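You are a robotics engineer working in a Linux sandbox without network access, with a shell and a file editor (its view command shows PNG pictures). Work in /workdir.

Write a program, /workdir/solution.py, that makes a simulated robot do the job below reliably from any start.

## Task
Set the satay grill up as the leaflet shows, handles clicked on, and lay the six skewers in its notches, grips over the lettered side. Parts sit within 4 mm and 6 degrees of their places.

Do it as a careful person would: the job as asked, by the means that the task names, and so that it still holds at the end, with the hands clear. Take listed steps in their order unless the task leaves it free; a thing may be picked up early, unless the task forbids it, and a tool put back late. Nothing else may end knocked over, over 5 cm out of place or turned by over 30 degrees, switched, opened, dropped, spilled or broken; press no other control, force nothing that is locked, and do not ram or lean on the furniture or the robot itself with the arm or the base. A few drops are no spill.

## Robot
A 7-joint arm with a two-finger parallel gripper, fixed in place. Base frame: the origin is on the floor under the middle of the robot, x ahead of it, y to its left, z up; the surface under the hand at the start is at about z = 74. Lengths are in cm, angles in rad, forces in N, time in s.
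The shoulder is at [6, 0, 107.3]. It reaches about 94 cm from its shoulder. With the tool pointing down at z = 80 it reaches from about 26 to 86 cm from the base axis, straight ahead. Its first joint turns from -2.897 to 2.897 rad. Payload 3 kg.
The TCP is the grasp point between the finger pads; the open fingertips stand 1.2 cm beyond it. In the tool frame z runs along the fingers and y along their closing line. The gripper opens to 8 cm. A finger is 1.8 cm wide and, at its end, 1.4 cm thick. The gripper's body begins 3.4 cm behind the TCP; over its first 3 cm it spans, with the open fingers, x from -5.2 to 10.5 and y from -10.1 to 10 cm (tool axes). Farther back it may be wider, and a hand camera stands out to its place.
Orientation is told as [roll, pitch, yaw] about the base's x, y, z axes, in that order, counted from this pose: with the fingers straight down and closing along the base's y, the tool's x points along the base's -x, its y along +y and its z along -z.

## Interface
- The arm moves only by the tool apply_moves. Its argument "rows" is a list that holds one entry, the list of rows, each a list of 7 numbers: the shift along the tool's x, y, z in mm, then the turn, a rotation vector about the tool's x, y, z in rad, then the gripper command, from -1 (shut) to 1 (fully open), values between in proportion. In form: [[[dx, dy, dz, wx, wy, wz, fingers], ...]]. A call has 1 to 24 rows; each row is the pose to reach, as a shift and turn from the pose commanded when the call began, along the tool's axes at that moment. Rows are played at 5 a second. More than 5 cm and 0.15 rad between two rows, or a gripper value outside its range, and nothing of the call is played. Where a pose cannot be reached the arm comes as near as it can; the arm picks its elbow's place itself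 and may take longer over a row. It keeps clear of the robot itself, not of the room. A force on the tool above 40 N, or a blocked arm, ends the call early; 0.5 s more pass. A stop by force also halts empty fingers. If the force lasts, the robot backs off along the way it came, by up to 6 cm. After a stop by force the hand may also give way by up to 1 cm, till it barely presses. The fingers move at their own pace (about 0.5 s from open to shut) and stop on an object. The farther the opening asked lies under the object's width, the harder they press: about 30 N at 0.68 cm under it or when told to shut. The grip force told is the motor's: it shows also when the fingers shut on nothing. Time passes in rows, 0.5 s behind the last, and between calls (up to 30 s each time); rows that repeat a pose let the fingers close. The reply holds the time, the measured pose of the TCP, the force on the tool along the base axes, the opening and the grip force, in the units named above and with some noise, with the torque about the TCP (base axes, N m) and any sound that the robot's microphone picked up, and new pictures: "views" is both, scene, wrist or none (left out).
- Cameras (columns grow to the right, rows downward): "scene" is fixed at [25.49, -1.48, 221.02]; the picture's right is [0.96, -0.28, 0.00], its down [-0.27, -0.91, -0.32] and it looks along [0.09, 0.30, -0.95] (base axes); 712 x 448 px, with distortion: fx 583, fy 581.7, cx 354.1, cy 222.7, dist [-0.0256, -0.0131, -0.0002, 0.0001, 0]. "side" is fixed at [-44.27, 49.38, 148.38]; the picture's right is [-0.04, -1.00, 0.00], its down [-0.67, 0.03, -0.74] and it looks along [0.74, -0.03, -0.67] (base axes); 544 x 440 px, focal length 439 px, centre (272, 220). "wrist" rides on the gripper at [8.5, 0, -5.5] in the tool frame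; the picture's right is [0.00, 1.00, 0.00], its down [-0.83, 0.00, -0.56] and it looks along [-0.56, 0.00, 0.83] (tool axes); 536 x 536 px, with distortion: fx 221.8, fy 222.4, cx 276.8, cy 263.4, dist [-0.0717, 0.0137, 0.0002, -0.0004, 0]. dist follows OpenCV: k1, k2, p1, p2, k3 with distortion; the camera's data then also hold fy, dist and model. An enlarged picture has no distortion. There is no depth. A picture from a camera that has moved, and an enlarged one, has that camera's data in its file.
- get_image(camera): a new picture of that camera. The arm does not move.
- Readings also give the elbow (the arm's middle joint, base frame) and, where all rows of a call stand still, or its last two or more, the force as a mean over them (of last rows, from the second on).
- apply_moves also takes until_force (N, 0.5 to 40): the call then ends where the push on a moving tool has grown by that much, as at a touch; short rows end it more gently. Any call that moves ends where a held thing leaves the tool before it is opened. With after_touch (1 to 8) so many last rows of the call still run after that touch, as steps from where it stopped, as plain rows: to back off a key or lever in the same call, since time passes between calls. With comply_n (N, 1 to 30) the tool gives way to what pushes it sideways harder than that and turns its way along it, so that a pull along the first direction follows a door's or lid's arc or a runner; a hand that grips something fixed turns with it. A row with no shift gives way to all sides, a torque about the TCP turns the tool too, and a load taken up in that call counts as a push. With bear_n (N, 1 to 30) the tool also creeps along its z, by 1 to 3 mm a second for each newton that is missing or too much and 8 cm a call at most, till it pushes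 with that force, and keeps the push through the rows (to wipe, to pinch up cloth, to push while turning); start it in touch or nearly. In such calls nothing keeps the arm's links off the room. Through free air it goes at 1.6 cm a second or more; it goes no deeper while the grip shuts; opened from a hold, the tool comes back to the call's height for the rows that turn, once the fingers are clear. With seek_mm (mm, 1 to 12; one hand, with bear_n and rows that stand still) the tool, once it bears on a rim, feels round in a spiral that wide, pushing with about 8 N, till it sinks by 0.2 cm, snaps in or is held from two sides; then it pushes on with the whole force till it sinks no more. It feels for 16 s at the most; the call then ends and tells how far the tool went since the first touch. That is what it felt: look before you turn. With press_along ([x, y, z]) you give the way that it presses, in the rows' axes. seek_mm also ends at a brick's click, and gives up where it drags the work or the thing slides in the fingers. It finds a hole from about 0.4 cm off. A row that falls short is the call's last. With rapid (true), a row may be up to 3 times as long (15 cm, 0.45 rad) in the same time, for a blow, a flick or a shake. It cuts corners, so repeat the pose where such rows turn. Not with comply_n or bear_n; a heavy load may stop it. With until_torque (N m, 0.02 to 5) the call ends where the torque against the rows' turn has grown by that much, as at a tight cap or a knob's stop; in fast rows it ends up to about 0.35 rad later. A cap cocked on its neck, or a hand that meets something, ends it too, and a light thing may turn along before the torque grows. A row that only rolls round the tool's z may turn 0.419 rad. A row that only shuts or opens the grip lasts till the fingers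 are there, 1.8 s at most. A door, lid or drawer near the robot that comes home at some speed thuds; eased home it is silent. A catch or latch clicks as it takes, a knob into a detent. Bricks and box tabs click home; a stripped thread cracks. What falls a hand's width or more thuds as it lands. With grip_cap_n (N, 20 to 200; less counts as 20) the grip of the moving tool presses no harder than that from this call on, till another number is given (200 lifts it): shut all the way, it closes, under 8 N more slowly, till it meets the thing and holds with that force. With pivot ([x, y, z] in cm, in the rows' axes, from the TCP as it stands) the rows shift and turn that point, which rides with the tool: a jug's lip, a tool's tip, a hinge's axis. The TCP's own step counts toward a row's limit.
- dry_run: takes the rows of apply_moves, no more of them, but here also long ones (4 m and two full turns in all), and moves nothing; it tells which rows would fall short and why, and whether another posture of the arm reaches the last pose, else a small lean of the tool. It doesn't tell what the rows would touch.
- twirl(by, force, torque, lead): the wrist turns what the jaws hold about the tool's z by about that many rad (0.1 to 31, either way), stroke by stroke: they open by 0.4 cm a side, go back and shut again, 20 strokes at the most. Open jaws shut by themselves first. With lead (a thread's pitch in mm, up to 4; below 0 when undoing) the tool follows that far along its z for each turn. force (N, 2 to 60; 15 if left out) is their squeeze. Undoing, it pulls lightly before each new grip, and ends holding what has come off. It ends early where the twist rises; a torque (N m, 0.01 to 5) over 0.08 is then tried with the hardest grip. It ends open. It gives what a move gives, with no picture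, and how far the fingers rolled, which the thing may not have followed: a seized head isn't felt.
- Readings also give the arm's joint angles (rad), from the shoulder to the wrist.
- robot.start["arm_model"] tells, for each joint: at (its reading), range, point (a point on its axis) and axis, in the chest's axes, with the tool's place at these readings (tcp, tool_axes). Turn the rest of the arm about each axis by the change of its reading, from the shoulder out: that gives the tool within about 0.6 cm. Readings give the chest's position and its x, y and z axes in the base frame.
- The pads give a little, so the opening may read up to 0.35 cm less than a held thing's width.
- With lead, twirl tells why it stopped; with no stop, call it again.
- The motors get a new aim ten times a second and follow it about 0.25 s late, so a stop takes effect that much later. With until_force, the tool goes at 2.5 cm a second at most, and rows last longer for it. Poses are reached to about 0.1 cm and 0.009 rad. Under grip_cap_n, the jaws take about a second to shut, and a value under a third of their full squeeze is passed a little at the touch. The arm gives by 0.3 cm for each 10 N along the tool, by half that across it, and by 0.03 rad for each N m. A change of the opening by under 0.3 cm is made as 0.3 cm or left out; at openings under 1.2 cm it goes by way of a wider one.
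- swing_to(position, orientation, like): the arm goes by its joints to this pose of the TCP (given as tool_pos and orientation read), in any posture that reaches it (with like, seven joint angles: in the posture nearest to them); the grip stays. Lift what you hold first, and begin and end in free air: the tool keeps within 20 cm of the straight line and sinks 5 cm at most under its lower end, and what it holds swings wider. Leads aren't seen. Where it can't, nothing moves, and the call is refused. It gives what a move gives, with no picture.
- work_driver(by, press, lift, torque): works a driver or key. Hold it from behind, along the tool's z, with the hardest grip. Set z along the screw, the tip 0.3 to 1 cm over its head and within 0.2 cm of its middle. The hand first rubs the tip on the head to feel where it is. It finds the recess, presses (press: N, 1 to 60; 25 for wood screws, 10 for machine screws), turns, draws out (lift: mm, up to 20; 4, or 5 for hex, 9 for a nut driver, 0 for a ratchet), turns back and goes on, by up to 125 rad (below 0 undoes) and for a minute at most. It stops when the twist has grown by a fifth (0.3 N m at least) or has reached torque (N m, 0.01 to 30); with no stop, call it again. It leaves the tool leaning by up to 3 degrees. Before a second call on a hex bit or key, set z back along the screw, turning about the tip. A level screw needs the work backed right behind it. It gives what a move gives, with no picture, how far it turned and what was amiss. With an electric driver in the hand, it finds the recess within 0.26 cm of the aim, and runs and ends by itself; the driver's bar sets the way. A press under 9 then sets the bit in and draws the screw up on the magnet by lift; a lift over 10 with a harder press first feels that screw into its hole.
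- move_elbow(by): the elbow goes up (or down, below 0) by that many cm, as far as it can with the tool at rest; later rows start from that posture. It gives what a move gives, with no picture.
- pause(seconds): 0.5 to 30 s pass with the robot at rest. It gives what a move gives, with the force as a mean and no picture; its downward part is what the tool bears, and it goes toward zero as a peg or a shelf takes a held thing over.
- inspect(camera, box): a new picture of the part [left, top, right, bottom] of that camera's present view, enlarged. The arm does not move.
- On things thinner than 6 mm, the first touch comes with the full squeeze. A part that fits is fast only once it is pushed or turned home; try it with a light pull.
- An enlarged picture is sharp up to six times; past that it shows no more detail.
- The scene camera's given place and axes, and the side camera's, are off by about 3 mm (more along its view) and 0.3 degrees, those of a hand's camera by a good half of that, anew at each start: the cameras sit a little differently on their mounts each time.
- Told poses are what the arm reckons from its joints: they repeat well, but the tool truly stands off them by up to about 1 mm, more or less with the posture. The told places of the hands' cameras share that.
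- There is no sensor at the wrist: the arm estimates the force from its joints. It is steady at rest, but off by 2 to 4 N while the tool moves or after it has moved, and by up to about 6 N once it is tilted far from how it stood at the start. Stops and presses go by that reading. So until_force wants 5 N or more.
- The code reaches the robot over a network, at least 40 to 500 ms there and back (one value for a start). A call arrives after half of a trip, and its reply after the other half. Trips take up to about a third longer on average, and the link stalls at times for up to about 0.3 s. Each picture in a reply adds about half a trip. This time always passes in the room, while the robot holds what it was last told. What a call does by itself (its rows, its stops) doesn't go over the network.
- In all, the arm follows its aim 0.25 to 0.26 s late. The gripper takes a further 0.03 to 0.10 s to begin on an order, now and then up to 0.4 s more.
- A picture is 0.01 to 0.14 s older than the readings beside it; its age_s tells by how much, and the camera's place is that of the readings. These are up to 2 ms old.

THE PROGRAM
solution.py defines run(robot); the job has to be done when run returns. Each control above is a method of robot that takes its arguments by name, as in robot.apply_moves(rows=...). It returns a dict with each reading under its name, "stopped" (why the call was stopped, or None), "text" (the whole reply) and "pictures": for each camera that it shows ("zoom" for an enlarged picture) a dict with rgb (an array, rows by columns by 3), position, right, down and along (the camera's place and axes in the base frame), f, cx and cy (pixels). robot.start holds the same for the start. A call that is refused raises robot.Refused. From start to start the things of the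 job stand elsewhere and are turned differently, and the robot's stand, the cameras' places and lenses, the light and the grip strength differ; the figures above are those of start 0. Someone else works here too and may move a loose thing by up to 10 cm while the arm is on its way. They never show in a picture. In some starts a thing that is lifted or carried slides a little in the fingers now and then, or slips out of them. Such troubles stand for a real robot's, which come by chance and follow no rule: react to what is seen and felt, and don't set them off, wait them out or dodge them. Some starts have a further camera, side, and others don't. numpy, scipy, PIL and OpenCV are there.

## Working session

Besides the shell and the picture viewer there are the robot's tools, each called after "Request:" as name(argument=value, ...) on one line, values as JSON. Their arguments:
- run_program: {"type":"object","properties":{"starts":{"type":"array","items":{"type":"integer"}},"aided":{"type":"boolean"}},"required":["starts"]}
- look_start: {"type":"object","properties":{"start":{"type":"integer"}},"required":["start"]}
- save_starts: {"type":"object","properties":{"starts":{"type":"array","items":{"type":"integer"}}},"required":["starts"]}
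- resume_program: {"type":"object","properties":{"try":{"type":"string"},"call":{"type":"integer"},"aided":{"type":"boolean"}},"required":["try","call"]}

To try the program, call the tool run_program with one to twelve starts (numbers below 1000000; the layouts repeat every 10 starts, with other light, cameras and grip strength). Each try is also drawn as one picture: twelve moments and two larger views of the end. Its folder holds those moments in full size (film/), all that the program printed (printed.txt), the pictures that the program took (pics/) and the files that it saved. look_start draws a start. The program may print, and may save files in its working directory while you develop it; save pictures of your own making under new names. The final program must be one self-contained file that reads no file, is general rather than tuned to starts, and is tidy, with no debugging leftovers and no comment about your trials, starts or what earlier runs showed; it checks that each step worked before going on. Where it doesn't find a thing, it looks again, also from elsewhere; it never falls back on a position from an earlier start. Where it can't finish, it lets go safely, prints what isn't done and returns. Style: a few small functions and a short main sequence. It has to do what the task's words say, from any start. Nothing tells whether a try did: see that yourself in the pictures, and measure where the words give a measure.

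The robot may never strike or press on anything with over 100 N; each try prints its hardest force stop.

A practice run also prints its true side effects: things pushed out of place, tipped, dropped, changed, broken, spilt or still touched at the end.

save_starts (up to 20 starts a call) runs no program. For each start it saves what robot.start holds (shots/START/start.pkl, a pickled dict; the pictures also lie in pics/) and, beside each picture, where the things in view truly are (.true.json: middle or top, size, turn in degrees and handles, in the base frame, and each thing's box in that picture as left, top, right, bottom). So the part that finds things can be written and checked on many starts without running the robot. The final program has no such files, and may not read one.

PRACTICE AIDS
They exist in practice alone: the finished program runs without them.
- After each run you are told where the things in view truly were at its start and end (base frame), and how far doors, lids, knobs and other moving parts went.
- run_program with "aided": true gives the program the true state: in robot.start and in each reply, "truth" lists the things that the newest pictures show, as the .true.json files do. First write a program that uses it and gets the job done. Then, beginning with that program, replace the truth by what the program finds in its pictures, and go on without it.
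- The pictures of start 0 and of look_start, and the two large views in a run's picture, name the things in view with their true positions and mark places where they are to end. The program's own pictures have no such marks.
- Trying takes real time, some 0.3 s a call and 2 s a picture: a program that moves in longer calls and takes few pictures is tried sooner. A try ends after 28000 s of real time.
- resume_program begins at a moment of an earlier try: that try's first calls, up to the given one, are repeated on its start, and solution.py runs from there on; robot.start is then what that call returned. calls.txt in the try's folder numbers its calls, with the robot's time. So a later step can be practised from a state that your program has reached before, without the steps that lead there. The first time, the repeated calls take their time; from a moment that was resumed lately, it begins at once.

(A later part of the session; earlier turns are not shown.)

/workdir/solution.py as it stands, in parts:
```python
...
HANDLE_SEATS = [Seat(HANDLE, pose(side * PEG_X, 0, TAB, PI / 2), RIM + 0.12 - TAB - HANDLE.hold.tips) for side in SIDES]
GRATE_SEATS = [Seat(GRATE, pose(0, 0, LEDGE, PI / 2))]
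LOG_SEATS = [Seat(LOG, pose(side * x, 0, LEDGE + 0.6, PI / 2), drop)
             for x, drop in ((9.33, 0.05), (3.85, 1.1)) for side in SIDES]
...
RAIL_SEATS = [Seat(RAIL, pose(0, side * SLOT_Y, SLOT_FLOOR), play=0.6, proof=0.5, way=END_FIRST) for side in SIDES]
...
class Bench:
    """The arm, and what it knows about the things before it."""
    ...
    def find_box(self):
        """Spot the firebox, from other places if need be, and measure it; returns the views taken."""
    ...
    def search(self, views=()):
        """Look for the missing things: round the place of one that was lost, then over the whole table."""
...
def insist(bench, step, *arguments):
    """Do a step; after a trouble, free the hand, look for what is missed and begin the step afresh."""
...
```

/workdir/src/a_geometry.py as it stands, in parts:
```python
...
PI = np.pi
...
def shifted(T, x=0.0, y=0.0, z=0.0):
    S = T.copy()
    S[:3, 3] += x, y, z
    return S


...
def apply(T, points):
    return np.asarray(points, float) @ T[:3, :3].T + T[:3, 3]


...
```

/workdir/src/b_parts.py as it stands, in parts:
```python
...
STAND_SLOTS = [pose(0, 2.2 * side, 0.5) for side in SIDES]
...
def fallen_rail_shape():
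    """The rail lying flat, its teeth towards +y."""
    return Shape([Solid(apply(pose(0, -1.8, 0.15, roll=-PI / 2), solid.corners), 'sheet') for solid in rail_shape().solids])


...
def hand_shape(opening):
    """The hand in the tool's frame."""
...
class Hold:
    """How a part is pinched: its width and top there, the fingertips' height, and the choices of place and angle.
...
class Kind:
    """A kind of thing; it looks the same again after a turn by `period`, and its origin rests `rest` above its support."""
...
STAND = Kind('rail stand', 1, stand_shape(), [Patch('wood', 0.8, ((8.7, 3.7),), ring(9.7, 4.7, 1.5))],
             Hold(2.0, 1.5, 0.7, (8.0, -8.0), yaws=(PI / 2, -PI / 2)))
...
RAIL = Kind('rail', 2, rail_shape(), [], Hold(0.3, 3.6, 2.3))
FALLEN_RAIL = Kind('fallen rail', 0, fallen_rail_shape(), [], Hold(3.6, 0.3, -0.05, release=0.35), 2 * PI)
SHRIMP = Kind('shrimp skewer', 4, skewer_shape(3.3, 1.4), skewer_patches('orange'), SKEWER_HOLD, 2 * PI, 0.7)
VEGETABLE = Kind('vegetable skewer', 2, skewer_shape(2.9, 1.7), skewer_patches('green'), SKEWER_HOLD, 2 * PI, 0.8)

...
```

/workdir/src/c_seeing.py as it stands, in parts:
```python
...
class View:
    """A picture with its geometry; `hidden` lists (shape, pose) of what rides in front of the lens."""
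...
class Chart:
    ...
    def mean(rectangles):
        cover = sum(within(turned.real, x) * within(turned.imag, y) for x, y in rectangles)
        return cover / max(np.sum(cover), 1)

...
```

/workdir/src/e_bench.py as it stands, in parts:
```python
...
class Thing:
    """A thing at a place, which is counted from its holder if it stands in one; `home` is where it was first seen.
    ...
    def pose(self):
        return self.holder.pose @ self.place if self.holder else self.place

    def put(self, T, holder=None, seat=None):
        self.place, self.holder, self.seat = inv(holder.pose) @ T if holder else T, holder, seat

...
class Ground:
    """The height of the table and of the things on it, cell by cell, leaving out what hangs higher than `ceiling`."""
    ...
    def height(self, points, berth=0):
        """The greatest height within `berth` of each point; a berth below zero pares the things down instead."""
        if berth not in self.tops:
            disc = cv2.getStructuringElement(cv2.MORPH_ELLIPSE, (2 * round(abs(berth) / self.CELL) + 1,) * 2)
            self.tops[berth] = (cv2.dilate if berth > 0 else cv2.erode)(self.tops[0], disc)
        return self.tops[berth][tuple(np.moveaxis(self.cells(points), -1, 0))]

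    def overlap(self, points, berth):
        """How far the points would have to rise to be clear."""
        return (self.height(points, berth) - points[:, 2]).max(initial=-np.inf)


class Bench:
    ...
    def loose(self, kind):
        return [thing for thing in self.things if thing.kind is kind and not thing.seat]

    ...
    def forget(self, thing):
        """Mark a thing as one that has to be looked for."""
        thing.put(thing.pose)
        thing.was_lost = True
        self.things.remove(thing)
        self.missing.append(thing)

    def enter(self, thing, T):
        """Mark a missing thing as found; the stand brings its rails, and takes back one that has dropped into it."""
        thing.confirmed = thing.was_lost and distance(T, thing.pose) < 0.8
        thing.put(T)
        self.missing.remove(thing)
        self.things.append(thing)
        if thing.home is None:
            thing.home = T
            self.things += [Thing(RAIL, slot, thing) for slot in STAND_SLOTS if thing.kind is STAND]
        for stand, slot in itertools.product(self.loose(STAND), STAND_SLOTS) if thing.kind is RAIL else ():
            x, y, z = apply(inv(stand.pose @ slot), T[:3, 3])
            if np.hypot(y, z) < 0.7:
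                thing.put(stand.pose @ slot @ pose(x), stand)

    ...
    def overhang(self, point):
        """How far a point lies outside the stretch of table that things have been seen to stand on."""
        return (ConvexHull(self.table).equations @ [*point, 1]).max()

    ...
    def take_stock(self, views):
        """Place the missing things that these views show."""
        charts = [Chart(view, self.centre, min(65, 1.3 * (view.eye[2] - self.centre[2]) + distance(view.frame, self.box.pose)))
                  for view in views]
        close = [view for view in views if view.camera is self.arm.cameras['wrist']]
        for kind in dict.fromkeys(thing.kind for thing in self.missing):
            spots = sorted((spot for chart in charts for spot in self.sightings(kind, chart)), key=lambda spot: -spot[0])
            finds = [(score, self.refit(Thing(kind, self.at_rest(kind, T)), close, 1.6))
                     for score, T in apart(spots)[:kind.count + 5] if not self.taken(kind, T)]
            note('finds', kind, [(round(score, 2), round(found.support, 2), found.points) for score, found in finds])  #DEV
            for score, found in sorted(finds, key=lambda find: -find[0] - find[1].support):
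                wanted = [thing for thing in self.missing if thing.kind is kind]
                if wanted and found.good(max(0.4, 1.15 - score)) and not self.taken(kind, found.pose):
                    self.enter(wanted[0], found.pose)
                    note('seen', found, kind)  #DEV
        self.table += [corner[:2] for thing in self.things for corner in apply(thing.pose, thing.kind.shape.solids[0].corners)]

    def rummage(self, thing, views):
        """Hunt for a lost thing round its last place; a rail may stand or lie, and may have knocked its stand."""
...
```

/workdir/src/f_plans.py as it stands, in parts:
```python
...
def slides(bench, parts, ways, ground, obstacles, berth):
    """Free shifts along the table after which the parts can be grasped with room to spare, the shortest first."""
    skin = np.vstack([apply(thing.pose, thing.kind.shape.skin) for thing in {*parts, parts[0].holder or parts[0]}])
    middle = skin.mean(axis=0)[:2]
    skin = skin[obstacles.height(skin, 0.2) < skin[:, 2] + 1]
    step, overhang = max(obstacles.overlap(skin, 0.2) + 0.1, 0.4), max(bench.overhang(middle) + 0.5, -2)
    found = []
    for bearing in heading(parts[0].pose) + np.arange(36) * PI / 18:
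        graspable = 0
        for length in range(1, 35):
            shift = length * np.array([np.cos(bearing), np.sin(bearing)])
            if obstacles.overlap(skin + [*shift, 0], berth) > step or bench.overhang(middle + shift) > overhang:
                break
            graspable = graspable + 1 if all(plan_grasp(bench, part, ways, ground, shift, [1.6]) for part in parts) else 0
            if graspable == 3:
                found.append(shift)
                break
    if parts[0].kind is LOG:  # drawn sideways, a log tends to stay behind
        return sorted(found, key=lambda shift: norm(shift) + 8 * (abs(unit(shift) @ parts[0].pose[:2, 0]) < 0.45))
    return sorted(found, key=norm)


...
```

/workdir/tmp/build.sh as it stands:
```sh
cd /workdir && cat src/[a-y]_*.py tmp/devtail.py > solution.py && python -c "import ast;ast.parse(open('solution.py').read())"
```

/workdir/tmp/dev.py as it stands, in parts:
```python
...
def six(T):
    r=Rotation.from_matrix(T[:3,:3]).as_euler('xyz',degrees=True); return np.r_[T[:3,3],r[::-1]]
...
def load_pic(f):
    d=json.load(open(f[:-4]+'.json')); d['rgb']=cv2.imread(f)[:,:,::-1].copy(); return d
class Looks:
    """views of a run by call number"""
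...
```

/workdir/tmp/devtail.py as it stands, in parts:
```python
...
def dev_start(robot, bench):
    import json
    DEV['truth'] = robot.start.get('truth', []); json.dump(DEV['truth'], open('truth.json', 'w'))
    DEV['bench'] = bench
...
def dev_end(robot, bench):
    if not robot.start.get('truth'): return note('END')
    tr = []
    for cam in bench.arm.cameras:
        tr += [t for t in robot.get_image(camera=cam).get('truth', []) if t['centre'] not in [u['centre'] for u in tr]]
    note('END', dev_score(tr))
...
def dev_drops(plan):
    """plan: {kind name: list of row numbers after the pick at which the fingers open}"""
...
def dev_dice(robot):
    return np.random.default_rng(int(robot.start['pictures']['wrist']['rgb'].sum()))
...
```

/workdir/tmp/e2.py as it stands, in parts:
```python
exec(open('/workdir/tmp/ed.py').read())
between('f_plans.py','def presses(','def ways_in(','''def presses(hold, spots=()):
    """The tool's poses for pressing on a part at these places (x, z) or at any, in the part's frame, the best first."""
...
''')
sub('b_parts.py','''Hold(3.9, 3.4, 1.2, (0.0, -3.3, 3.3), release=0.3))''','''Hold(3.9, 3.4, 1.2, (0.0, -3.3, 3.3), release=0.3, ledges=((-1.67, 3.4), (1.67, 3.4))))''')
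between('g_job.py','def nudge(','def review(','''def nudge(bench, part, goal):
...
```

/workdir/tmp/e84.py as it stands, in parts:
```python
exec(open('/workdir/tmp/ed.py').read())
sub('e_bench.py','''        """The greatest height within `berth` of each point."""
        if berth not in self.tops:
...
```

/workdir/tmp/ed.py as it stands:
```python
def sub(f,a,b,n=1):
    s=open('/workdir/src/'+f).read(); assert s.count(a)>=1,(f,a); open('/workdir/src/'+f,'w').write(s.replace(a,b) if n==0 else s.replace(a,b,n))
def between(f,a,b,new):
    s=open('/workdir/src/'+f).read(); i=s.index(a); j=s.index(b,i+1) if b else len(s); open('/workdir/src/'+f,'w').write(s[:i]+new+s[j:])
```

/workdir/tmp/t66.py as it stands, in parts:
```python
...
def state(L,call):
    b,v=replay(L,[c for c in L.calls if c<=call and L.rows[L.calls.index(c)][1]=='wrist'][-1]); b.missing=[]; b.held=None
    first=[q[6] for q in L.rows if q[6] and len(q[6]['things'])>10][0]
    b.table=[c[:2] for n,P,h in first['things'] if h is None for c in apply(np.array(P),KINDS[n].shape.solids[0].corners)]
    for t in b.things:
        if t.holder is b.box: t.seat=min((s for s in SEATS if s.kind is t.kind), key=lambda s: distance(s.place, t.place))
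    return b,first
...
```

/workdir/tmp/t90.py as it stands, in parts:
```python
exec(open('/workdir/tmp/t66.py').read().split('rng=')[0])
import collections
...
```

```bash
cd /workdir; cat > tmp/t91.py <<'EOF'
exec(open('/workdir/tmp/t66.py').read().split('rng=')[0])
L=Looks('093_start322'); b,first=state(L,352)
b.things=[t for t in b.things if not (t.kind is RAIL and not t.seat)]
stand=b.loose(STAND)[0]; stand.home=stand.pose; stand.put(shifted(stand.pose,-3,-3)); b.forget(stand)
def V(n):
    f=glob.glob(f'/workdir/runs/092_start322/pics/{n:03d}_*.png')[0]; name=f.split('_')[-1][:-4]; p=load_pic(f)
    v=View(p,L.cams[name],[])
    if name=='wrist':
        r=L.rows[0]; v0=L[[c for c,q in zip(L.calls,L.rows) if q[1]=='wrist'][0]]
        v.hidden=[(hand_shape(8.0),v.told@inv(v0.told)@v0.tool)]
    return v
close=[V(n) for n in (418,421,423)]
b.take_stock(close)
if stand in b.missing: b.rummage(stand,close)
if stand in b.missing: b.take_stock([V(n) for n in (427,428,430,431)])
print(stand in b.missing, six(stand.pose))
EOF
python3 tmp/t91.py; grep -h "seen .* rail stand" runs/09*/log.txt runs/06*/log.txt runs/05*/log.txt | sed -E 's/.*s=([0-9.]+) n=([0-9]+).*/\1 \2/' | sort -n | head -12 | tr '\n' ';'; grep -h "finds rail stand" runs/091*/log.txt | cut -c1-150
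```

```text
[352 0s] trial [2.1 40.23 74. 135.14 0.06 0.15] s=0.38 n=342
[352 0s] trial [1.63 40.43 73.46 135.55 0.6 1.84] s=0.46 n=347
[352 0s] trial [65.87 5.02 74.04 130.5 0. 0.] s=0.00 n=4
[352 0s] trial [66.1 5.1 74.81 129.88 -7.83 3.29] s=0.77 n=14
[352 0s] trial [71.07 7.02 74.04 130.5 0. 0.] s=0.00 n=6
[352 0s] trial [71.23 7.29 74.11 129.82 -0.84 10.49] s=0.50 n=24
[352 0s] trial [11.79 25.34 74.04 27.23 0. 0.] s=0.08 n=386
[352 0s] trial [11.85 25.22 73.56 28.56 -6.66 5.93] s=0.11 n=372
[352 0s] trial [8.45 25.02 74.04 19.85 0. 0.] s=0.07 n=353
[352 0s] trial [8.83 23.86 74.22 20.03 3.51 4.01] s=0.06 n=395
[352 0s] trial [71.83 -30.49 74.04 92.7 0.01 0.02] s=0.17 n=60
[352 0s] trial [69.47 -31.72 75.68 93.29 1.68 10.91] s=0.47 n=74
[352 0s] finds rail stand [(np.float64(0.57), 0.38, 342), (np.float64(0.43), 0.77, 14), (np.float64(0.33), 0.5, 24), (np.float64(0.32), 0.08, 386), (np.float64(0.32), 0.07, 353), (np.float64(0.32), 0.17, 60)]
[352 0s] RUMMAGED [14.09 32.89 75.08 -88.6 -2.86 1.45] s=0.12 n=416 rail stand
[352 0s] trial [24.67 19.02 74.04 139.5 0. 0.] s=0.00 n=8
[352 0s] trial [24.67 19.02 74.04 139.5 0. 0.] s=0.00 n=8
[352 0s] trial [107.95 10.5 74.04 135.38 0. 0.] s=0.20 n=82
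[352 0s] trial [107.91 10.58 74.05 135.71 -0.81 -1.01] s=0.20 n=81
[352 0s] trial [82.37 -8.18 74.04 45.21 -0.01 0.01] s=0.79 n=83
[352 0s] trial [82.08 -8.1 74.21 45.97 -1.07 2.78] s=0.81 n=84
[352 0s] trial [108.29 17.95 74.04 45.34 -0.02 0.01] s=0.71 n=78
[352 0s] trial [107.75 18.11 74.52 46.98 -2.5 3.09] s=0.67 n=82
[352 0s] trial [55.88 -13.49 74.04 135.21 0. 0.] s=0.35 n=164
[352 0s] trial [55.81 -13.43 74.21 135.05 -0.83 4.7] s=0.36 n=166
[352 0s] trial [-11.56 46.47 74.04 54.4 -0.01 -0.01] s=0.21 n=63
[352 0s] trial [-10.66 46.55 74.18 50.59 -7.15 -15.52] s=0.32 n=67
[352 0s] finds rail stand [(np.float64(0.61), 0.0, 8), (np.float64(0.49), 0.2, 82), (np.float64(0.46), 0.79, 83), (np.float64(0.44), 0.71, 78), (np.float64(0.41), 0.35, 164), (np.float64(0.41), 0.21, 63)]
[352 0s] seen [82.37 -8.18 74.04 45.21 -0.01 0.01] s=0.79 n=83 rail stand
False [82.37 -8.18 74.04 45.21 -0.01  0.01]
0.68 589;0.69 490;0.78 648;0.79 563;0.79 640;0.81 411;0.81 568;0.81 588;0.81 632;0.82 564;0.84 400;0.84 566;[25 41s] finds rail stand [(np.float64(0.88), 0.89, 594), (np.float64(0.62), 0.09, 307), (np.float64(0.49), 0.36, 198), (np.float64(0.47), 0.6, 164), 
[22 41s] finds rail stand [(np.float64(0.95), 0.94, 612), (np.float64(0.62), 0.01, 228), (np.float64(0.6), 0.05, 278), (np.float64(0.55), 0.22, 273), 
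[25 36s] finds rail stand [(np.float64(0.93), 0.9, 589), (np.float64(0.57), 0.06, 333), (np.float64(0.55), 0.14, 185), (np.float64(0.51), 0.09, 258), 
[25 38s] finds rail stand [(np.float64(0.9), 0.85, 471), (np.float64(0.71), 0.42, 204), (np.float64(0.63), 0.43, 377), (np.float64(0.63), 0.4, 377), (
[24 46s] finds rail stand [(np.float64(0.9), 0.88, 575), (np.float64(0.61), 0.65, 158), (np.float64(0.6), 0.37, 331), (np.float64(0.58), 0.31, 222), (
[25 36s] finds rail stand [(np.float64(0.9), 0.92, 669), (np.float64(0.52), 0.45, 248), (np.float64(0.49), 0.16, 229), (np.float64(0.44), 0.6, 195), (
[24 38s] finds rail stand [(np.float64(0.89), 0.9, 579), (np.float64(0.65), 0.52, 210), (np.float64(0.63), 0.51, 276), (np.float64(0.55), 0.55, 273), 
[23 43s] finds rail stand [(np.float64(0.93), 0.9, 651), (np.float64(0.57), 0.05, 259), (np.float64(0.45), 0.57, 191), (np.float64(0.44), 0.52, 396), 
[25 41s] finds rail stand [(np.float64(0.9), 0.93, 565), (np.float64(0.56), 0.02, 200), (np.float64(0.55), 0.5, 218), (np.float64(0.54), 0.54, 159), (
[25 41s] finds rail stand [(np.float64(0.92), 0.84, 400), (np.float64(0.72), 0.12, 337), (np.float64(0.5), 0.5, 204), (np.float64(0.49), 0.05, 270), (
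```

```bash
cd /workdir; cat > tmp/e1.py <<'EOF'
exec(open('/workdir/tmp/ed.py').read())
sub('e_bench.py', '''        if thing.home is None:
            thing.home = T
            self.things += [Thing(RAIL, slot, thing) for slot in STAND_SLOTS if thing.kind is STAND]
''', '''        if thing.home is None:
            thing.home, rails = T, [Thing(RAIL, slot, thing) for slot in STAND_SLOTS if thing.kind is STAND]
            self.things += rails
            self.table += [corner[:2] for new in (thing, *rails) for corner in apply(new.pose, new.kind.shape.solids[0].corners)]
''')
sub('e_bench.py', '''        self.table += [corner[:2] for thing in self.things for corner in apply(thing.pose, thing.kind.shape.solids[0].corners)]
''', '')
sub('e_bench.py', '''        """How far a point lies outside the stretch of table that things have been seen to stand on."""
''', '''        """How far a point lies outside the stretch of table that the things stood on when first seen."""
''')
sub('f_plans.py', '''    """Free shifts along the table after which the parts can be grasped with room to spare, the shortest first."""
    skin = np.vstack([apply(thing.pose, thing.kind.shape.skin) for thing in {*parts, parts[0].holder or parts[0]}])
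    middle = skin.mean(axis=0)[:2]
    skin = skin[obstacles.height(skin, 0.2) < skin[:, 2] + 1]
    step, overhang = max(obstacles.overlap(skin, 0.2) + 0.1, 0.4), max(bench.overhang(middle) + 0.5, -2)
''', '''    """Free shifts along the table after which the parts can be grasped with room to spare, the shortest first.

    A stand that they touch may be dragged along, so it has to stay on the table as well.
    """
    skin = np.vstack([apply(thing.pose, thing.kind.shape.skin) for thing in {*parts, parts[0].holder or parts[0]}])
    middles = [skin.mean(axis=0)[:2]] + [stand.pose[:2, 3] for stand in bench.loose(STAND) if stand is not parts[0].holder
                                         and Ground(bench.centre, [stand]).height(skin, 0.6).max() > bench.centre[2] + 0.1]
    limits = [(middle, max(bench.overhang(middle) + 0.5, -2)) for middle in middles]
    skin = skin[obstacles.height(skin, 0.2) < skin[:, 2] + 1]
    step = max(obstacles.overlap(skin, 0.2) + 0.1, 0.4)
''')
sub('f_plans.py', '''            if obstacles.overlap(skin + [*shift, 0], berth) > step or bench.overhang(middle + shift) > overhang:
                break
''', '''            overhangs = any(bench.overhang(middle + shift) > limit for middle, limit in limits)
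            if overhangs or obstacles.overlap(skin + [*shift, 0], berth) > step:
                break
''')
sub('b_parts.py', '''FALLEN_RAIL = Kind('fallen rail', 0, fallen_rail_shape(), [], Hold(3.6, 0.3, -0.05, release=0.35), 2 * PI)
''', '''FALLEN_RAIL = Kind('fallen rail', 0, fallen_rail_shape(), [],
                   Hold(3.6, 0.3, -0.05, release=0.35, ledges=tuple((x, 0.3) for x in (-7, 7, -12, 12))), 2 * PI)
''')
EOF
python3 tmp/e1.py
sed -i "s/^        res\[out/        if out=='slide' and lift>0.1 and len(sys.argv)<5: print('  slide',six(inv(b.box.pose)@T)[[0,1,3]],'stand',six(inv(b.box.pose)@stand.pose)[[0,1]],'shift',b.box.pose[:2,:2].T@p.shift,'at',six(p.grip@DOWN)[[0,4]])\n        res[out/" tmp/t90.py
R="091_start220 091_start221 091_start222 091_start223 091_start224 091_start225 091_start227 091_start228 091_start229"
(timeout 560 python3 tmp/t90.py none $R > tmp/o1.txt 2>&1 & timeout 560 python3 tmp/t90.py none 093_start322 091_start225 > tmp/o2.txt 2>&1 ; wait); tail -25 tmp/o1.txt; echo; tail -25 tmp/o2.txt
```

```text
091_start220 in box [-10.86  -8.29   0.01 176.32] stand [ -21.99  -16.83 -175.32] ovh -12.9
091_start220 in box [-15.    -8.59   0.01  -3.2 ] stand [ -21.99  -16.83 -175.32] ovh -12.7
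091_start223 in box [ -7.37 -12.31  -0.03 -32.37] stand [ -21.16  -17.72 -179.74] ovh -8.7
091_start224 in box [ -3.08 -14.72  -0.01 -19.13] stand [ -5.43 -22.33 171.77] ovh -10.0
091_start227 in box [  0.3  -10.79  -0.03  -8.38] stand [  1.22 -23.1  171.57] ovh -13.2
091_start228 in box [ -3.79  -9.74   0.   175.79] stand [-17.22 -21.29 176.44] ovh -11.9
none [(('NONE', 'flat'), 6), (('grasp', 'on'), 30), (('slide', 'flat'), 27), (('slide', 'on'), 63)]

  slide [ -9.37 -15.53  27.64] stand [-19.71 -21.02] shift [-8.92 -1.2 ] at [-7.  0.]
  slide [-15.22 -14.59 166.37] stand [-19.71 -21.02] shift [-7.95 -0.89] at [0. 0.]
  slide [-15.3  -15.52  11.91] stand [-19.71 -21.02] shift [-3.  -0.1] at [0. 0.]
  slide [-11.73 -18.86 -22.49] stand [-19.71 -21.02] shift [-5.95 -0.78] at [-7.  0.]
  slide [ -11.32  -17.92 -159.13] stand [-19.71 -21.02] shift [-5.92  0.95] at [-7.  0.]
  slide [-12.16 -12.48 -35.94] stand [-24.12 -14.46] shift [-16.19   7.87] at [-7.08 25.  ]
  slide [-21.95 -11.72 -46.81] stand [-24.12 -14.46] shift [-4.87 -1.14] at [0. 0.]
  slide [-23.52 -10.82 -79.37] stand [-24.12 -14.46] shift [-6.51  7.59] at [0. 0.]
  slide [-18.03  -8.96 151.44] stand [-24.12 -14.46] shift [-9.48  3.18] at [7. 0.]
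  slide [-20.28 -13.29 -12.31] stand [-24.12 -14.46] shift [-4.23  2.67] at [0. 0.]
  slide [-22.03  -9.23 164.77] stand [-24.12 -14.46] shift [-3.87 -1.02] at [0. 0.]
  slide [-26.67  -8.75 -67.52] stand [-24.12 -14.46] shift [-3.38  3.69] at [0. 0.]
  slide [-22.08 -11.16  -9.73] stand [-24.12 -14.46] shift [-2.61  1.49] at [0. 0.]
  slide [-16.82 -14.3  158.3 ] stand [-24.12 -14.46] shift [-6.93 -1.01] at [-12.   0.]
  slide [-20.54 -15.47 155.75] stand [-24.12 -14.46] shift [-3.99  0.3 ] at [0. 0.]
  slide [-15.51  -9.46 173.72] stand [-24.12 -14.46] shift [-8.98 -0.58] at [12.  0.]
  slide [-19.3  -13.85 145.15] stand [-24.12 -14.46] shift [-5.79 -1.57] at [0. 0.]
none [(('grasp', 'on'), 5), (('slide', 'flat'), 6), (('slide', 'on'), 17)]
```

```bash
cd /workdir; cat > tmp/x30.py <<'EOF'
def run(robot):
    bench = Bench(robot); dev_start(robot, bench); dice = dev_dice(robot)
    try:
        bench.search(bench.find_box())
        for seats in (HANDLE_SEATS, GRATE_SEATS, LOG_SEATS): insist(bench, fill, seats)
        if dice.random() < 0.6: insist(bench, fill, RAIL_SEATS[:1])
        dev_drops({'rail': [int(dice.integers(4, 15))]})
        insist(bench, fill, RAIL_SEATS)
        insist(bench, return_stand)
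    except Trouble as t:
        print('Stopped', t)
    dev_end(robot, bench)
EOF
sh tmp/build.sh; cat tmp/x30.py >> solution.py
```

```text
(no output)
```

Request:
run_program(starts=[330,331,332,333,334,335,336,337,338,339], aided=true)

```text
start 330: the program ran to its end; ended at 653 s after 420 calls; force stops 0; side effects: none; picture: runs/094_start330/film.png
truly, at the start (base frame, cm): grill firebox middle [39.8, 41.1, 79.1], turned -46.0 degrees; fire grate middle [20.2, 57.0, 76.2], turned 46.0 degrees; charcoal log middle [9.3, 65.1, 75.7], turned 103.0 degrees; charcoal log middle [36.2, 80.6, 75.7], turned 87.0 degrees; charcoal log middle [12.3, 75.1, 75.7], turned -147.0 degrees; charcoal log middle [23.5, 80.1, 75.7], turned 25.0 degrees; notched rail middle [27.5, 29.0, 76.3], turned -41.0 degrees; notched rail middle [30.4, 32.3, 76.3], turned -41.0 degrees; shrimp skewer middle [47.5, 7.2, 75.4], turned -123.0 degrees; vegetable skewer middle [72.4, 19.7, 75.6], turned -150.0 degrees; shrimp skewer middle [56.6, 9.7, 75.5], turned 45.0 degrees; shrimp skewer middle [60.2, 13.3, 75.5], turned 45.0 degrees; vegetable skewer middle [67.7, 38.6, 74.8], turned -143.0 degrees; shrimp skewer middle [63.8, 16.9, 75.5], turned 45.0 degrees; grill handle middle [-5.2, 65.8, 75.2], turned -88.0 degrees; grill handle middle [3.4, 53.8, 75.2], turned 150.0 degrees
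truly, at the end (base frame, cm): grill firebox middle [39.8, 41.1, 79.1], turned -46.0 degrees; fire grate middle [39.8, 41.1, 80.4], turned -46.0 degrees; charcoal log middle [33.2, 47.8, 80.5], turned 135.0 degrees; charcoal log middle [42.5, 38.3, 80.5], turned 134.0 degrees; charcoal log middle [46.4, 34.4, 80.5], turned 134.0 degrees; charcoal log middle [37.1, 44.0, 80.5], turned -47.0 degrees; notched rail middle [35.4, 36.6, 84.0], turned 134.0 degrees; notched rail middle [44.4, 45.4, 84.0], turned -46.0 degrees; shrimp skewer middle [47.5, 7.2, 75.4], turned -123.0 degrees; vegetable skewer middle [72.4, 19.7, 75.6], turned -150.0 degrees; shrimp skewer middle [56.6, 9.7, 75.5], turned 45.0 degrees; shrimp skewer middle [60.2, 13.3, 75.5], turned 45.0 degrees; vegetable skewer middle [67.7, 38.6, 74.8], turned -143.0 degrees; shrimp skewer middle [63.8, 16.9, 75.5], turned 45.0 degrees; grill handle middle [51.2, 29.4, 81.7], turned -47.0 degrees; grill handle middle [28.4, 52.8, 81.7], turned 134.0 degrees
Trying again: the arm was stopped on its way (None)

start 331: the program ran to its end; ended at 1074 s after 560 calls; force stops 0; side effects: none; picture: runs/094_start331/film.png
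truly, at the start (base frame, cm): grill firebox middle [55.6, 33.3, 79.1], turned -47.0 degrees; fire grate middle [35.1, 54.7, 76.2], turned 60.0 degrees; charcoal log middle [18.4, 62.1, 75.7], turned -41.0 degrees; charcoal log middle [37.6, 77.8, 75.7], turned -71.0 degrees; charcoal log middle [22.8, 72.0, 75.7], turned 49.0 degrees; charcoal log middle [55.1, 50.7, 75.7], turned -134.0 degrees; notched rail middle [42.3, 22.3, 76.3], turned -46.0 degrees; notched rail middle [45.4, 25.4, 76.3], turned -46.0 degrees; shrimp skewer middle [64.1, -4.0, 75.1], turned -128.0 degrees; vegetable skewer middle [81.6, 13.4, 75.6], turned 45.0 degrees; shrimp skewer middle [70.7, 2.6, 75.5], turned 45.0 degrees; shrimp skewer middle [74.4, 6.2, 75.5], turned 45.0 degrees; vegetable skewer middle [86.1, 15.3, 75.6], turned -132.0 degrees; shrimp skewer middle [78.0, 9.8, 75.5], turned 45.0 degrees; grill handle middle [9.9, 56.2, 75.2], turned 31.0 degrees; grill handle middle [18.1, 44.9, 75.2], turned 59.0 degrees
truly, at the end (base frame, cm): grill firebox middle [55.6, 33.3, 79.1], turned -47.0 degrees; fire grate middle [55.6, 33.3, 80.4], turned -48.0 degrees; charcoal log middle [49.3, 40.2, 80.5], turned -47.0 degrees; charcoal log middle [58.2, 30.5, 80.5], turned -47.0 degrees; charcoal log middle [61.9, 26.4, 80.5], turned -48.0 degrees; charcoal log middle [53.0, 36.2, 80.5], turned 133.0 degrees; notched rail middle [60.4, 37.4, 84.0], turned -47.0 degrees; notched rail middle [51.1, 29.0, 84.0], turned 133.0 degrees; shrimp skewer middle [64.1, -4.0, 75.1], turned -128.0 degrees; vegetable skewer middle [81.6, 13.4, 75.6], turned 45.0 degrees; shrimp skewer middle [70.7, 2.6, 75.5], turned 45.0 degrees; shrimp skewer middle [74.4, 6.2, 75.5], turned 45.0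 degrees; vegetable skewer middle [86.1, 15.3, 75.6], turned -132.0 degrees; shrimp skewer middle [78.0, 9.8, 75.5], turned 45.0 degrees; grill handle middle [66.6, 21.3, 81.7], turned -47.0 degrees; grill handle middle [44.6, 45.3, 81.7], turned -48.0 degrees
Trying again: the log is not where it was
Trying again: the arm was stopped on its way (None)
Trying again: the rail does not go into its place
Trying again: the fallen rail was not felt
Trying again: the fallen rail is not where it was
Trying again: the fingers met something beside the fallen rail

start 332: the program ran to its end; ended at 976 s after 500 calls; force stops 0; side effects: none; picture: runs/094_start332/film.png
truly, at the start (base frame, cm): grill firebox middle [46.8, 34.4, 79.1], turned -51.0 degrees; fire grate middle [28.2, 53.8, 76.2], turned 49.0 degrees; charcoal log middle [5.3, 55.6, 75.7], turned -61.0 degrees; charcoal log middle [43.1, 79.4, 75.7], turned -140.0 degrees; charcoal log middle [37.4, 74.4, 75.7], turned -138.0 degrees; charcoal log middle [58.0, 48.3, 75.7], turned 3.0 degrees; notched rail middle [37.1, 17.5, 76.3], turned -50.0 degrees; notched rail middle [40.4, 20.3, 76.3], turned -50.0 degrees; shrimp skewer middle [58.3, -5.4, 75.1], turned -142.0 degrees; vegetable skewer middle [75.6, 11.9, 75.6], turned 40.0 degrees; shrimp skewer middle [63.8, 2.1, 75.5], turned 40.0 degrees; shrimp skewer middle [67.7, 5.4, 75.5], turned 40.0 degrees; vegetable skewer middle [72.2, 37.4, 74.8], turned -136.0 degrees; shrimp skewer middle [71.7, 8.7, 75.5], turned 40.0 degrees; grill handle middle [16.0, 39.3, 75.2], turned 79.0 degrees; grill handle middle [17.9, 60.5, 75.2], turned 118.0 degrees
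truly, at the end (base frame, cm): grill firebox middle [46.8, 34.4, 79.1], turned -51.0 degrees; fire grate middle [46.8, 34.3, 80.4], turned -52.0 degrees; charcoal log middle [41.0, 41.7, 80.5], turned -52.0 degrees; charcoal log middle [49.2, 31.4, 80.5], turned 129.0 degrees; charcoal log middle [44.5, 37.3, 80.5], turned 129.0 degrees; charcoal log middle [52.6, 27.1, 80.5], turned -52.0 degrees; notched rail middle [51.7, 38.4, 84.0], turned 129.0 degrees; notched rail middle [41.9, 30.5, 84.0], turned 129.0 degrees; shrimp skewer middle [58.3, -5.4, 75.1], turned -142.0 degrees; vegetable skewer middle [75.6, 11.9, 75.6], turned 40.0 degrees; shrimp skewer middle [63.8, 2.1, 75.5], turned 40.0 degrees; shrimp skewer middle [67.7, 5.4, 75.5], turned 40.0 degrees; vegetable skewer middle [72.2, 37.4, 74.8], turned -136.0 degrees; shrimp skewer middle [71.7, 8.7, 75.5], turned 40.0 degrees; grill handle middle [36.7, 47.1, 81.7], turned -52.0 degrees; grill handle middle [57.0, 21.6, 81.7], turned 128.0 degrees
Trying again: the arm was stopped on its way (stopped in row 3: the held thing left the tool; the commanded pose is now the measured one)
Trying again: the arm was stopped on its way (stopped in row 4: the held thing left the tool; the commanded pose is now the measured one)
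Trying again: the fingers met something beside the rail
Trying again: the rail is not where it was
Trying again: the arm was stopped on its way (None)
Trying again: the arm was stopped on its way (stopped in row 2: the held thing left the tool; the commanded pose is now the measured one)
Trying again: the rail stand is not where it was

start 333: the program ran to its end; ended at 618 s after 373 calls; force stops 0; side effects: none; picture: runs/094_start333/film.png
truly, at the start (base frame, cm): grill firebox middle [52.0, 14.6, 79.1], turned -92.0 degrees; fire grate middle [53.0, 41.7, 76.2], turned 0.0 degrees; charcoal log middle [44.6, 60.5, 75.7], turned -143.0 degrees; charcoal log middle [71.4, 31.9, 75.7], turned 77.0 degrees; charcoal log middle [56.3, 57.8, 75.7], turned -175.0 degrees; charcoal log middle [66.7, 57.7, 75.7], turned 74.0 degrees; notched rail middle [35.3, 18.3, 76.3], turned -91.0 degrees; notched rail middle [39.7, 18.2, 76.3], turned -91.0 degrees; shrimp skewer middle [36.0, -12.8, 75.5], turned 2.0 degrees; vegetable skewer middle [69.2, 13.7, 74.8], turned -163.0 degrees; shrimp skewer middle [42.3, -18.3, 75.5], turned -3.0 degrees; shrimp skewer middle [47.4, -18.5, 75.5], turned -3.0 degrees; vegetable skewer middle [60.3, -21.4, 75.6], turned 2.0 degrees; shrimp skewer middle [52.5, -18.7, 75.5], turned -3.0 degrees; grill handle middle [34.5, 48.6, 75.2], turned -21.0 degrees; grill handle middle [33.1, 63.1, 75.2], turned 53.0 degrees
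truly, at the end (base frame, cm): grill firebox middle [52.0, 14.6, 79.1], turned -92.0 degrees; fire grate middle [52.0, 14.6, 80.4], turned -91.0 degrees; charcoal log middle [52.2, 23.9, 80.5], turned 88.0 degrees; charcoal log middle [51.8, 5.2, 80.5], turned -92.0 degrees; charcoal log middle [52.1, 18.4, 80.5], turned 88.0 degrees; charcoal log middle [51.9, 10.7, 80.5], turned -91.0 degrees; notched rail middle [58.4, 14.4, 84.0], turned 89.0 degrees; notched rail middle [45.7, 14.9, 84.0], turned -92.0 degrees; shrimp skewer middle [36.0, -12.8, 75.5], turned 2.0 degrees; vegetable skewer middle [69.2, 13.7, 74.8], turned -163.0 degrees; shrimp skewer middle [42.3, -18.3, 75.5], turned -3.0 degrees; shrimp skewer middle [47.4, -18.5, 75.5], turned -3.0 degrees; vegetable skewer middle [60.3, -21.4, 75.6], turned 2.0 degrees; shrimp skewer middle [52.5, -18.7, 75.5], turned -3.0 degrees; grill handle middle [52.5, 30.9, 81.7], turned -91.0 degrees; grill handle middle [51.6, -1.7, 81.7], turned -91.0 degrees
Trying again: the arm was stopped on its way (None)

start 334: the program ran to its end; ended at 707 s after 413 calls; force stops 0; side effects: none; picture: runs/094_start334/film.png
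truly, at the start (base frame, cm): grill firebox middle [58.7, 22.6, 79.1], turned -41.0 degrees; fire grate middle [37.7, 39.0, 76.2], turned 48.0 degrees; charcoal log middle [16.9, 55.0, 75.7], turned -80.0 degrees; charcoal log middle [42.0, 71.8, 75.7], turned -67.0 degrees; charcoal log middle [33.5, 63.1, 75.7], turned 123.0 degrees; charcoal log middle [29.2, 50.2, 75.7], turned -68.0 degrees; notched rail middle [42.2, 8.3, 76.3], turned -49.0 degrees; notched rail middle [45.5, 11.2, 76.3], turned -49.0 degrees; shrimp skewer middle [61.3, -14.3, 75.2], turned -135.0 degrees; vegetable skewer middle [82.6, -1.9, 75.6], turned 45.0 degrees; shrimp skewer middle [71.8, -12.7, 75.5], turned 45.0 degrees; shrimp skewer middle [75.4, -9.1, 75.5], turned 45.0 degrees; vegetable skewer middle [86.2, 1.7, 75.6], turned 45.0 degrees; shrimp skewer middle [79.0, -5.5, 75.5], turned 45.0 degrees; grill handle middle [13.9, 40.1, 75.2], turned -78.0 degrees; grill handle middle [25.9, 24.2, 75.2], turned -106.0 degrees
truly, at the end (base frame, cm): grill firebox middle [58.7, 22.6, 79.1], turned -41.0 degrees; fire grate middle [58.6, 22.6, 80.4], turned 139.0 degrees; charcoal log middle [65.7, 16.4, 80.5], turned -41.0 degrees; charcoal log middle [61.6, 19.9, 80.5], turned -41.0 degrees; charcoal log middle [55.7, 25.0, 80.5], turned 139.0 degrees; charcoal log middle [51.5, 28.6, 80.5], turned -41.0 degrees; notched rail middle [54.5, 17.8, 84.0], turned 139.0 degrees; notched rail middle [62.7, 27.4, 84.0], turned -41.0 degrees; shrimp skewer middle [61.3, -14.3, 75.2], turned -135.0 degrees; vegetable skewer middle [82.6, -1.9, 75.6], turned 45.0 degrees; shrimp skewer middle [71.8, -12.7, 75.5], turned 45.0 degrees; shrimp skewer middle [75.4, -9.1, 75.5],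 turned 45.0 degrees; vegetable skewer middle [86.2, 1.7, 75.6], turned 45.0 degrees; shrimp skewer middle [79.0, -5.5, 75.5], turned 45.0 degrees; grill handle middle [71.0, 11.9, 81.7], turned -41.0 degrees; grill handle middle [46.4, 33.2, 81.7], turned 139.0 degrees
Trying again: the arm was stopped on its way (None)
Trying again: the fingers met something beside the fallen rail

start 335: the program ran to its end; ended at 792 s after 429 calls; force stops 0; side effects: none; picture: runs/094_start335/film.png
truly, at the start (base frame, cm): grill firebox middle [47.7, 41.4, 79.1], turned -40.0 degrees; fire grate middle [31.5, 60.9, 76.2], turned 46.0 degrees; charcoal log middle [5.0, 70.5, 75.7], turned -13.0 degrees; charcoal log middle [19.4, 74.0, 75.7], turned -112.0 degrees; charcoal log middle [51.2, 59.7, 75.7], turned -41.0 degrees; charcoal log middle [44.1, 78.2, 75.7], turned -141.0 degrees; notched rail middle [33.6, 29.8, 76.3], turned -44.0 degrees; notched rail middle [36.6, 33.0, 76.3], turned -44.0 degrees; shrimp skewer middle [60.2, 1.9, 75.5], turned 45.0 degrees; vegetable skewer middle [74.5, 16.4, 75.6], turned 45.0 degrees; shrimp skewer middle [63.8, 5.6, 75.5], turned 45.0 degrees; shrimp skewer middle [67.3, 9.2, 75.5], turned 45.0 degrees; vegetable skewer middle [82.7, 22.6, 75.4], turned -103.0 degrees; shrimp skewer middle [70.9, 12.8, 75.5], turned 45.0 degrees; grill handle middle [9.2, 56.0, 75.2], turned 76.0 degrees; grill handle middle [18.1, 43.9, 75.2], turned 54.0 degrees
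truly, at the end (base frame, cm): grill firebox middle [47.7, 41.4, 79.1], turned -40.0 degrees; fire grate middle [47.7, 41.5, 80.4], turned -40.0 degrees; charcoal log middle [40.6, 47.4, 80.5], turned -40.0 degrees; charcoal log middle [44.7, 43.9, 80.5], turned 140.0 degrees; charcoal log middle [54.9, 35.5, 80.5], turned -39.0 degrees; charcoal log middle [50.5, 38.9, 80.5], turned 140.0 degrees; notched rail middle [43.8, 36.5, 84.0], turned 140.0 degrees; notched rail middle [51.9, 46.1, 84.0], turned -40.0 degrees; shrimp skewer middle [60.2, 1.9, 75.5], turned 45.0 degrees; vegetable skewer middle [74.5, 16.4, 75.6], turned 45.0 degrees; shrimp skewer middle [63.8, 5.6, 75.5], turned 45.0 degrees; shrimp skewer middle [67.3, 9.2, 75.5], turned 45.0 degrees; vegetable skewer middle [82.7, 22.6, 75.4], turned -103.0 degrees; shrimp skewer middle [70.9, 12.8, 75.5], turned 45.0 degrees; grill handle middle [60.2, 31.0, 81.7], turned -39.0 degrees; grill handle middle [35.2, 51.9, 81.7], turned -40.0 degrees
Trying again: the arm was stopped on its way (None)
Trying again: no rail was found

start 336: the program ran to its end; ended at 970 s after 466 calls; force stops 0; side effects: none; picture: runs/094_start336/film.png
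truly, at the start (base frame, cm): grill firebox middle [41.5, 40.5, 79.1], turned -42.0 degrees; fire grate middle [22.1, 59.9, 76.2], turned 45.0 degrees; charcoal log middle [3.5, 70.9, 75.7], turned -31.0 degrees; charcoal log middle [16.2, 75.3, 75.7], turned -101.0 degrees; charcoal log middle [37.6, 74.4, 75.7], turned -124.0 degrees; charcoal log middle [25.2, 83.9, 75.7], turned 138.0 degrees; notched rail middle [26.3, 30.0, 76.3], turned -47.0 degrees; notched rail middle [29.5, 33.0, 76.3], turned -47.0 degrees; shrimp skewer middle [50.6, 1.2, 75.2], turned 38.0 degrees; vegetable skewer middle [67.2, 19.7, 75.6], turned 47.0 degrees; shrimp skewer middle [56.7, 8.5, 75.5], turned 47.0 degrees; shrimp skewer middle [60.2, 12.2, 75.5], turned 47.0 degrees; vegetable skewer middle [62.1, 40.7, 74.8], turned -116.0 degrees; shrimp skewer middle [63.7, 16.0, 75.5], turned 47.0 degrees; grill handle middle [2.3, 54.5, 75.2], turned 54.0 degrees; grill handle middle [10.6, 44.1, 75.2], turned 67.0 degrees
truly, at the end (base frame, cm): grill firebox middle [41.4, 40.5, 79.1], turned -42.0 degrees; fire grate middle [41.5, 40.5, 80.4], turned -43.0 degrees; charcoal log middle [34.5, 46.8, 80.5], turned -43.0 degrees; charcoal log middle [48.4, 34.1, 80.5], turned 137.0 degrees; charcoal log middle [38.5, 43.2, 80.5], turned 138.0 degrees; charcoal log middle [44.2, 37.9, 80.5], turned 138.0 degrees; notched rail middle [9.1, 17.8, 4.7], turned 124.0 degrees; notched rail middle [45.7, 45.1, 84.0], turned 138.0 degrees; shrimp skewer middle [50.6, 1.2, 75.2], turned 38.0 degrees; vegetable skewer middle [67.2, 19.7, 75.6], turned 47.0 degrees; shrimp skewer middle [56.7, 8.5, 75.5], turned 47.0 degrees; shrimp skewer middle [60.2, 12.2, 75.5], turned 47.0 degrees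; vegetable skewer middle [62.1, 40.7, 74.8], turned -116.0 degrees; shrimp skewer middle [63.7, 16.0, 75.5], turned 47.0 degrees; grill handle middle [53.5, 29.5, 81.7], turned -42.0 degrees; grill handle middle [29.4, 51.5, 81.7], turned -43.0 degrees
Trying again: the arm was stopped on its way (None)
Trying again: no rail was found
Trying again: no rail was found
Trying again: no rail was found
Trying again: no rail was found
Trying again: the fallen rail is not where it was
Trying again: a rail is not in its place
Trying again: the arm was stopped on its way (stopped in row 3: the held thing left the tool; the commanded pose is now the measured one)
Trying again: no fallen rail can be reached
Stopped no rail can be reached

start 337: the program ran to its end; ended at 1139 s after 509 calls; force stops 0; side effects: none; picture: runs/094_start337/film.png
truly, at the start (base frame, cm): grill firebox middle [41.3, 49.9, 79.1], turned -36.0 degrees; fire grate middle [19.9, 65.1, 76.2], turned 44.0 degrees; charcoal log middle [-0.3, 80.8, 75.7], turned 137.0 degrees; charcoal log middle [16.7, 78.6, 75.7], turned 50.0 degrees; charcoal log middle [45.9, 65.3, 75.7], turned -144.0 degrees; charcoal log middle [30.0, 83.1, 75.7], turned 132.0 degrees; notched rail middle [28.7, 35.7, 76.3], turned -45.0 degrees; notched rail middle [31.8, 38.8, 76.3], turned -45.0 degrees; shrimp skewer middle [46.1, 13.1, 74.7], turned 46.0 degrees; vegetable skewer middle [68.1, 29.4, 75.6], turned 51.0 degrees; shrimp skewer middle [58.3, 13.1, 75.5], turned -129.0 degrees; shrimp skewer middle [61.7, 21.4, 75.5], turned 51.0 degrees; vegetable skewer middle [74.7, 31.7, 75.6], turned -138.0 degrees; shrimp skewer middle [64.9, 25.4, 75.5], turned 51.0 degrees; grill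 handle middle [2.3, 64.5, 75.2], turned 83.0 degrees; grill handle middle [10.4, 48.2, 75.2], turned -137.0 degrees
truly, at the end (base frame, cm): grill firebox middle [41.3, 49.9, 79.1], turned -36.0 degrees; fire grate middle [41.2, 49.9, 80.4], turned -36.0 degrees; charcoal log middle [48.8, 44.3, 80.5], turned 144.0 degrees; charcoal log middle [33.7, 55.4, 80.5], turned 143.0 degrees; charcoal log middle [38.2, 52.2, 80.5], turned 143.0 degrees; charcoal log middle [44.3, 47.5, 80.5], turned 144.0 degrees; notched rail middle [16.8, 11.7, 4.7], turned 105.0 degrees; notched rail middle [37.7, 44.7, 84.0], turned 144.0 degrees; shrimp skewer middle [46.1, 13.1, 74.7], turned 46.0 degrees; vegetable skewer middle [68.1, 29.4, 75.6], turned 51.0 degrees; shrimp skewer middle [58.3, 13.1, 75.5], turned -129.0 degrees; shrimp skewer middle [61.7, 21.4, 75.5], turned 51.0 degrees; vegetable skewer middle [74.7, 31.7, 75.6], turned -138.0 degrees; shrimp skewer middle [64.9, 25.4, 75.5], turned 51.0 degrees; grill handle middle [54.4, 40.2, 81.7], turned -37.0 degrees; grill handle middle [28.2, 59.5, 81.7], turned 143.0 degrees
Trying again: the arm was stopped on its way (None)
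Trying again: no rail was found
Trying again: no rail was found
Trying again: no rail was found
Trying again: no rail was found
Trying again: no rail was found
Trying again: no rail was found
Trying again: no rail was found
Trying again: no rail was found
Stopped no rail was found

start 338: the program ran to its end; ended at 1129 s after 479 calls; force stops 0; side effects: none; picture: runs/094_start338/film.png
truly, at the start (base frame, cm): grill firebox middle [60.0, 15.6, 79.1], turned -94.0 degrees; fire grate middle [58.0, 41.7, 76.2], turned 0.0 degrees; charcoal log middle [49.2, 54.0, 75.7], turned 0.0 degrees; charcoal log middle [55.0, 53.1, 75.7], turned -2.0 degrees; charcoal log middle [62.1, 55.5, 75.7], turned -3.0 degrees; charcoal log middle [73.2, 54.7, 75.7], turned -147.0 degrees; notched rail middle [41.4, 18.0, 76.3], turned -98.0 degrees; notched rail middle [45.8, 17.5, 76.3], turned -98.0 degrees; shrimp skewer middle [40.8, -17.7, 75.5], turned -1.0 degrees; vegetable skewer middle [61.2, -17.9, 75.6], turned -1.0 degrees; shrimp skewer middle [45.9, -17.8, 75.5], turned -1.0 degrees; shrimp skewer middle [51.0, -17.8, 75.5], turned -1.0 degrees; vegetable skewer middle [83.1, -12.5, 74.8], turned 163.0 degrees; shrimp skewer middle [56.1, -17.9, 75.5], turned -1.0 degrees; grill handle middle [57.9, 66.7, 75.2], turned 100.0 degrees; grill handle middle [40.5, 49.2, 75.2], turned 0.0 degrees
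truly, at the end (base frame, cm): grill firebox middle [60.0, 15.6, 79.1], turned -94.0 degrees; fire grate middle [60.0, 15.6, 80.4], turned -94.0 degrees; charcoal log middle [60.8, 24.9, 80.5], turned -94.0 degrees; charcoal log middle [59.4, 6.3, 80.5], turned 86.0 degrees; charcoal log middle [60.3, 19.5, 80.5], turned -94.0 degrees; charcoal log middle [59.7, 11.8, 80.5], turned 86.0 degrees; notched rail middle [44.9, 41.0, 76.3], turned -98.0 degrees; notched rail middle [53.7, 15.9, 84.0], turned -94.0 degrees; shrimp skewer middle [40.8, -17.7, 75.5], turned -1.0 degrees; vegetable skewer middle [61.2, -17.9, 75.6], turned -1.0 degrees; shrimp skewer middle [45.9, -17.8, 75.5], turned -1.0 degrees; shrimp skewer middle [51.0, -17.8, 75.5], turned -1.0 degrees; vegetable skewer middle [83.1, -12.5, 74.8], turned 163.0 degrees; shrimp skewer middle [56.1, -17.9, 75.5], turned -1.0 degrees; grill handle middle [58.9, -0.7, 81.7], turned 86.0 degrees; grill handle middle [61.2, 31.8, 81.7], turned -94.0 degrees
Trying again: the arm was stopped on its way (None)
Trying again: the rail is not where it was
Trying again: the fallen rail is not where it was
Trying again: no rail was found
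Trying again: no rail was found
Trying again: no rail was found
Trying again: no rail was found
Trying again: no rail was found
Trying again: no rail was found
Stopped no rail was found

start 339: the program ran to its end; ended at 589 s after 373 calls; force stops 0; side effects: none; picture: runs/094_start339/film.png
truly, at the start (base frame, cm): grill firebox middle [39.6, 45.7, 79.1], turned 137.0 degrees; fire grate middle [15.9, 58.4, 76.2], turned 41.0 degrees; charcoal log middle [-11.6, 60.9, 75.7], turned 38.0 degrees; charcoal log middle [-1.9, 75.0, 75.7], turned 41.0 degrees; charcoal log middle [35.2, 78.9, 75.7], turned 78.0 degrees; charcoal log middle [17.1, 80.9, 75.7], turned -49.0 degrees; notched rail middle [23.8, 24.9, 76.3], turned -44.0 degrees; notched rail middle [26.9, 28.0, 76.3], turned -44.0 degrees; shrimp skewer middle [46.9, 5.8, 75.5], turned 45.0 degrees; vegetable skewer middle [61.2, 20.3, 75.6], turned 45.0 degrees; shrimp skewer middle [50.5, 9.4, 75.5], turned 45.0 degrees; shrimp skewer middle [54.0, 13.0, 75.5], turned 45.0 degrees; vegetable skewer middle [75.8, 29.5, 74.9], turned 101.0 degrees; shrimp skewer middle [57.6, 16.7, 75.5], turned 45.0 degrees; grill handle middle [6.2, 63.3, 75.2], turned 143.0 degrees; grill handle middle [21.5, 41.7, 75.2], turned -137.0 degrees
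truly, at the end (base frame, cm): grill firebox middle [39.6, 45.7, 79.1], turned 137.0 degrees; fire grate middle [39.5, 45.7, 80.4], turned 137.0 degrees; charcoal log middle [46.3, 39.3, 80.5], turned 137.0 degrees; charcoal log middle [32.7, 52.3, 80.5], turned 137.0 degrees; charcoal log middle [36.8, 48.4, 80.5], turned 136.0 degrees; charcoal log middle [42.4, 43.1, 80.5], turned 136.0 degrees; notched rail middle [35.2, 41.2, 84.0], turned 137.0 degrees; notched rail middle [43.8, 50.4, 84.0], turned -43.0 degrees; shrimp skewer middle [46.9, 5.8, 75.5], turned 45.0 degrees; vegetable skewer middle [61.2, 20.3, 75.6], turned 45.0 degrees; shrimp skewer middle [50.5, 9.4, 75.5], turned 45.0 degrees; shrimp skewer middle [54.0, 13.0, 75.5], turned 45.0 degrees; vegetable skewer middle [75.8, 29.5, 74.9], turned 101.0 degrees; shrimp skewer middle [57.6, 16.7, 75.5], turned 45.0 degrees; grill handle middle [51.4, 34.5, 81.7], turned -43.0 degrees; grill handle middle [27.7, 56.9, 81.7], turned -43.0 degrees
Trying again: the arm was stopped on its way (None)
```

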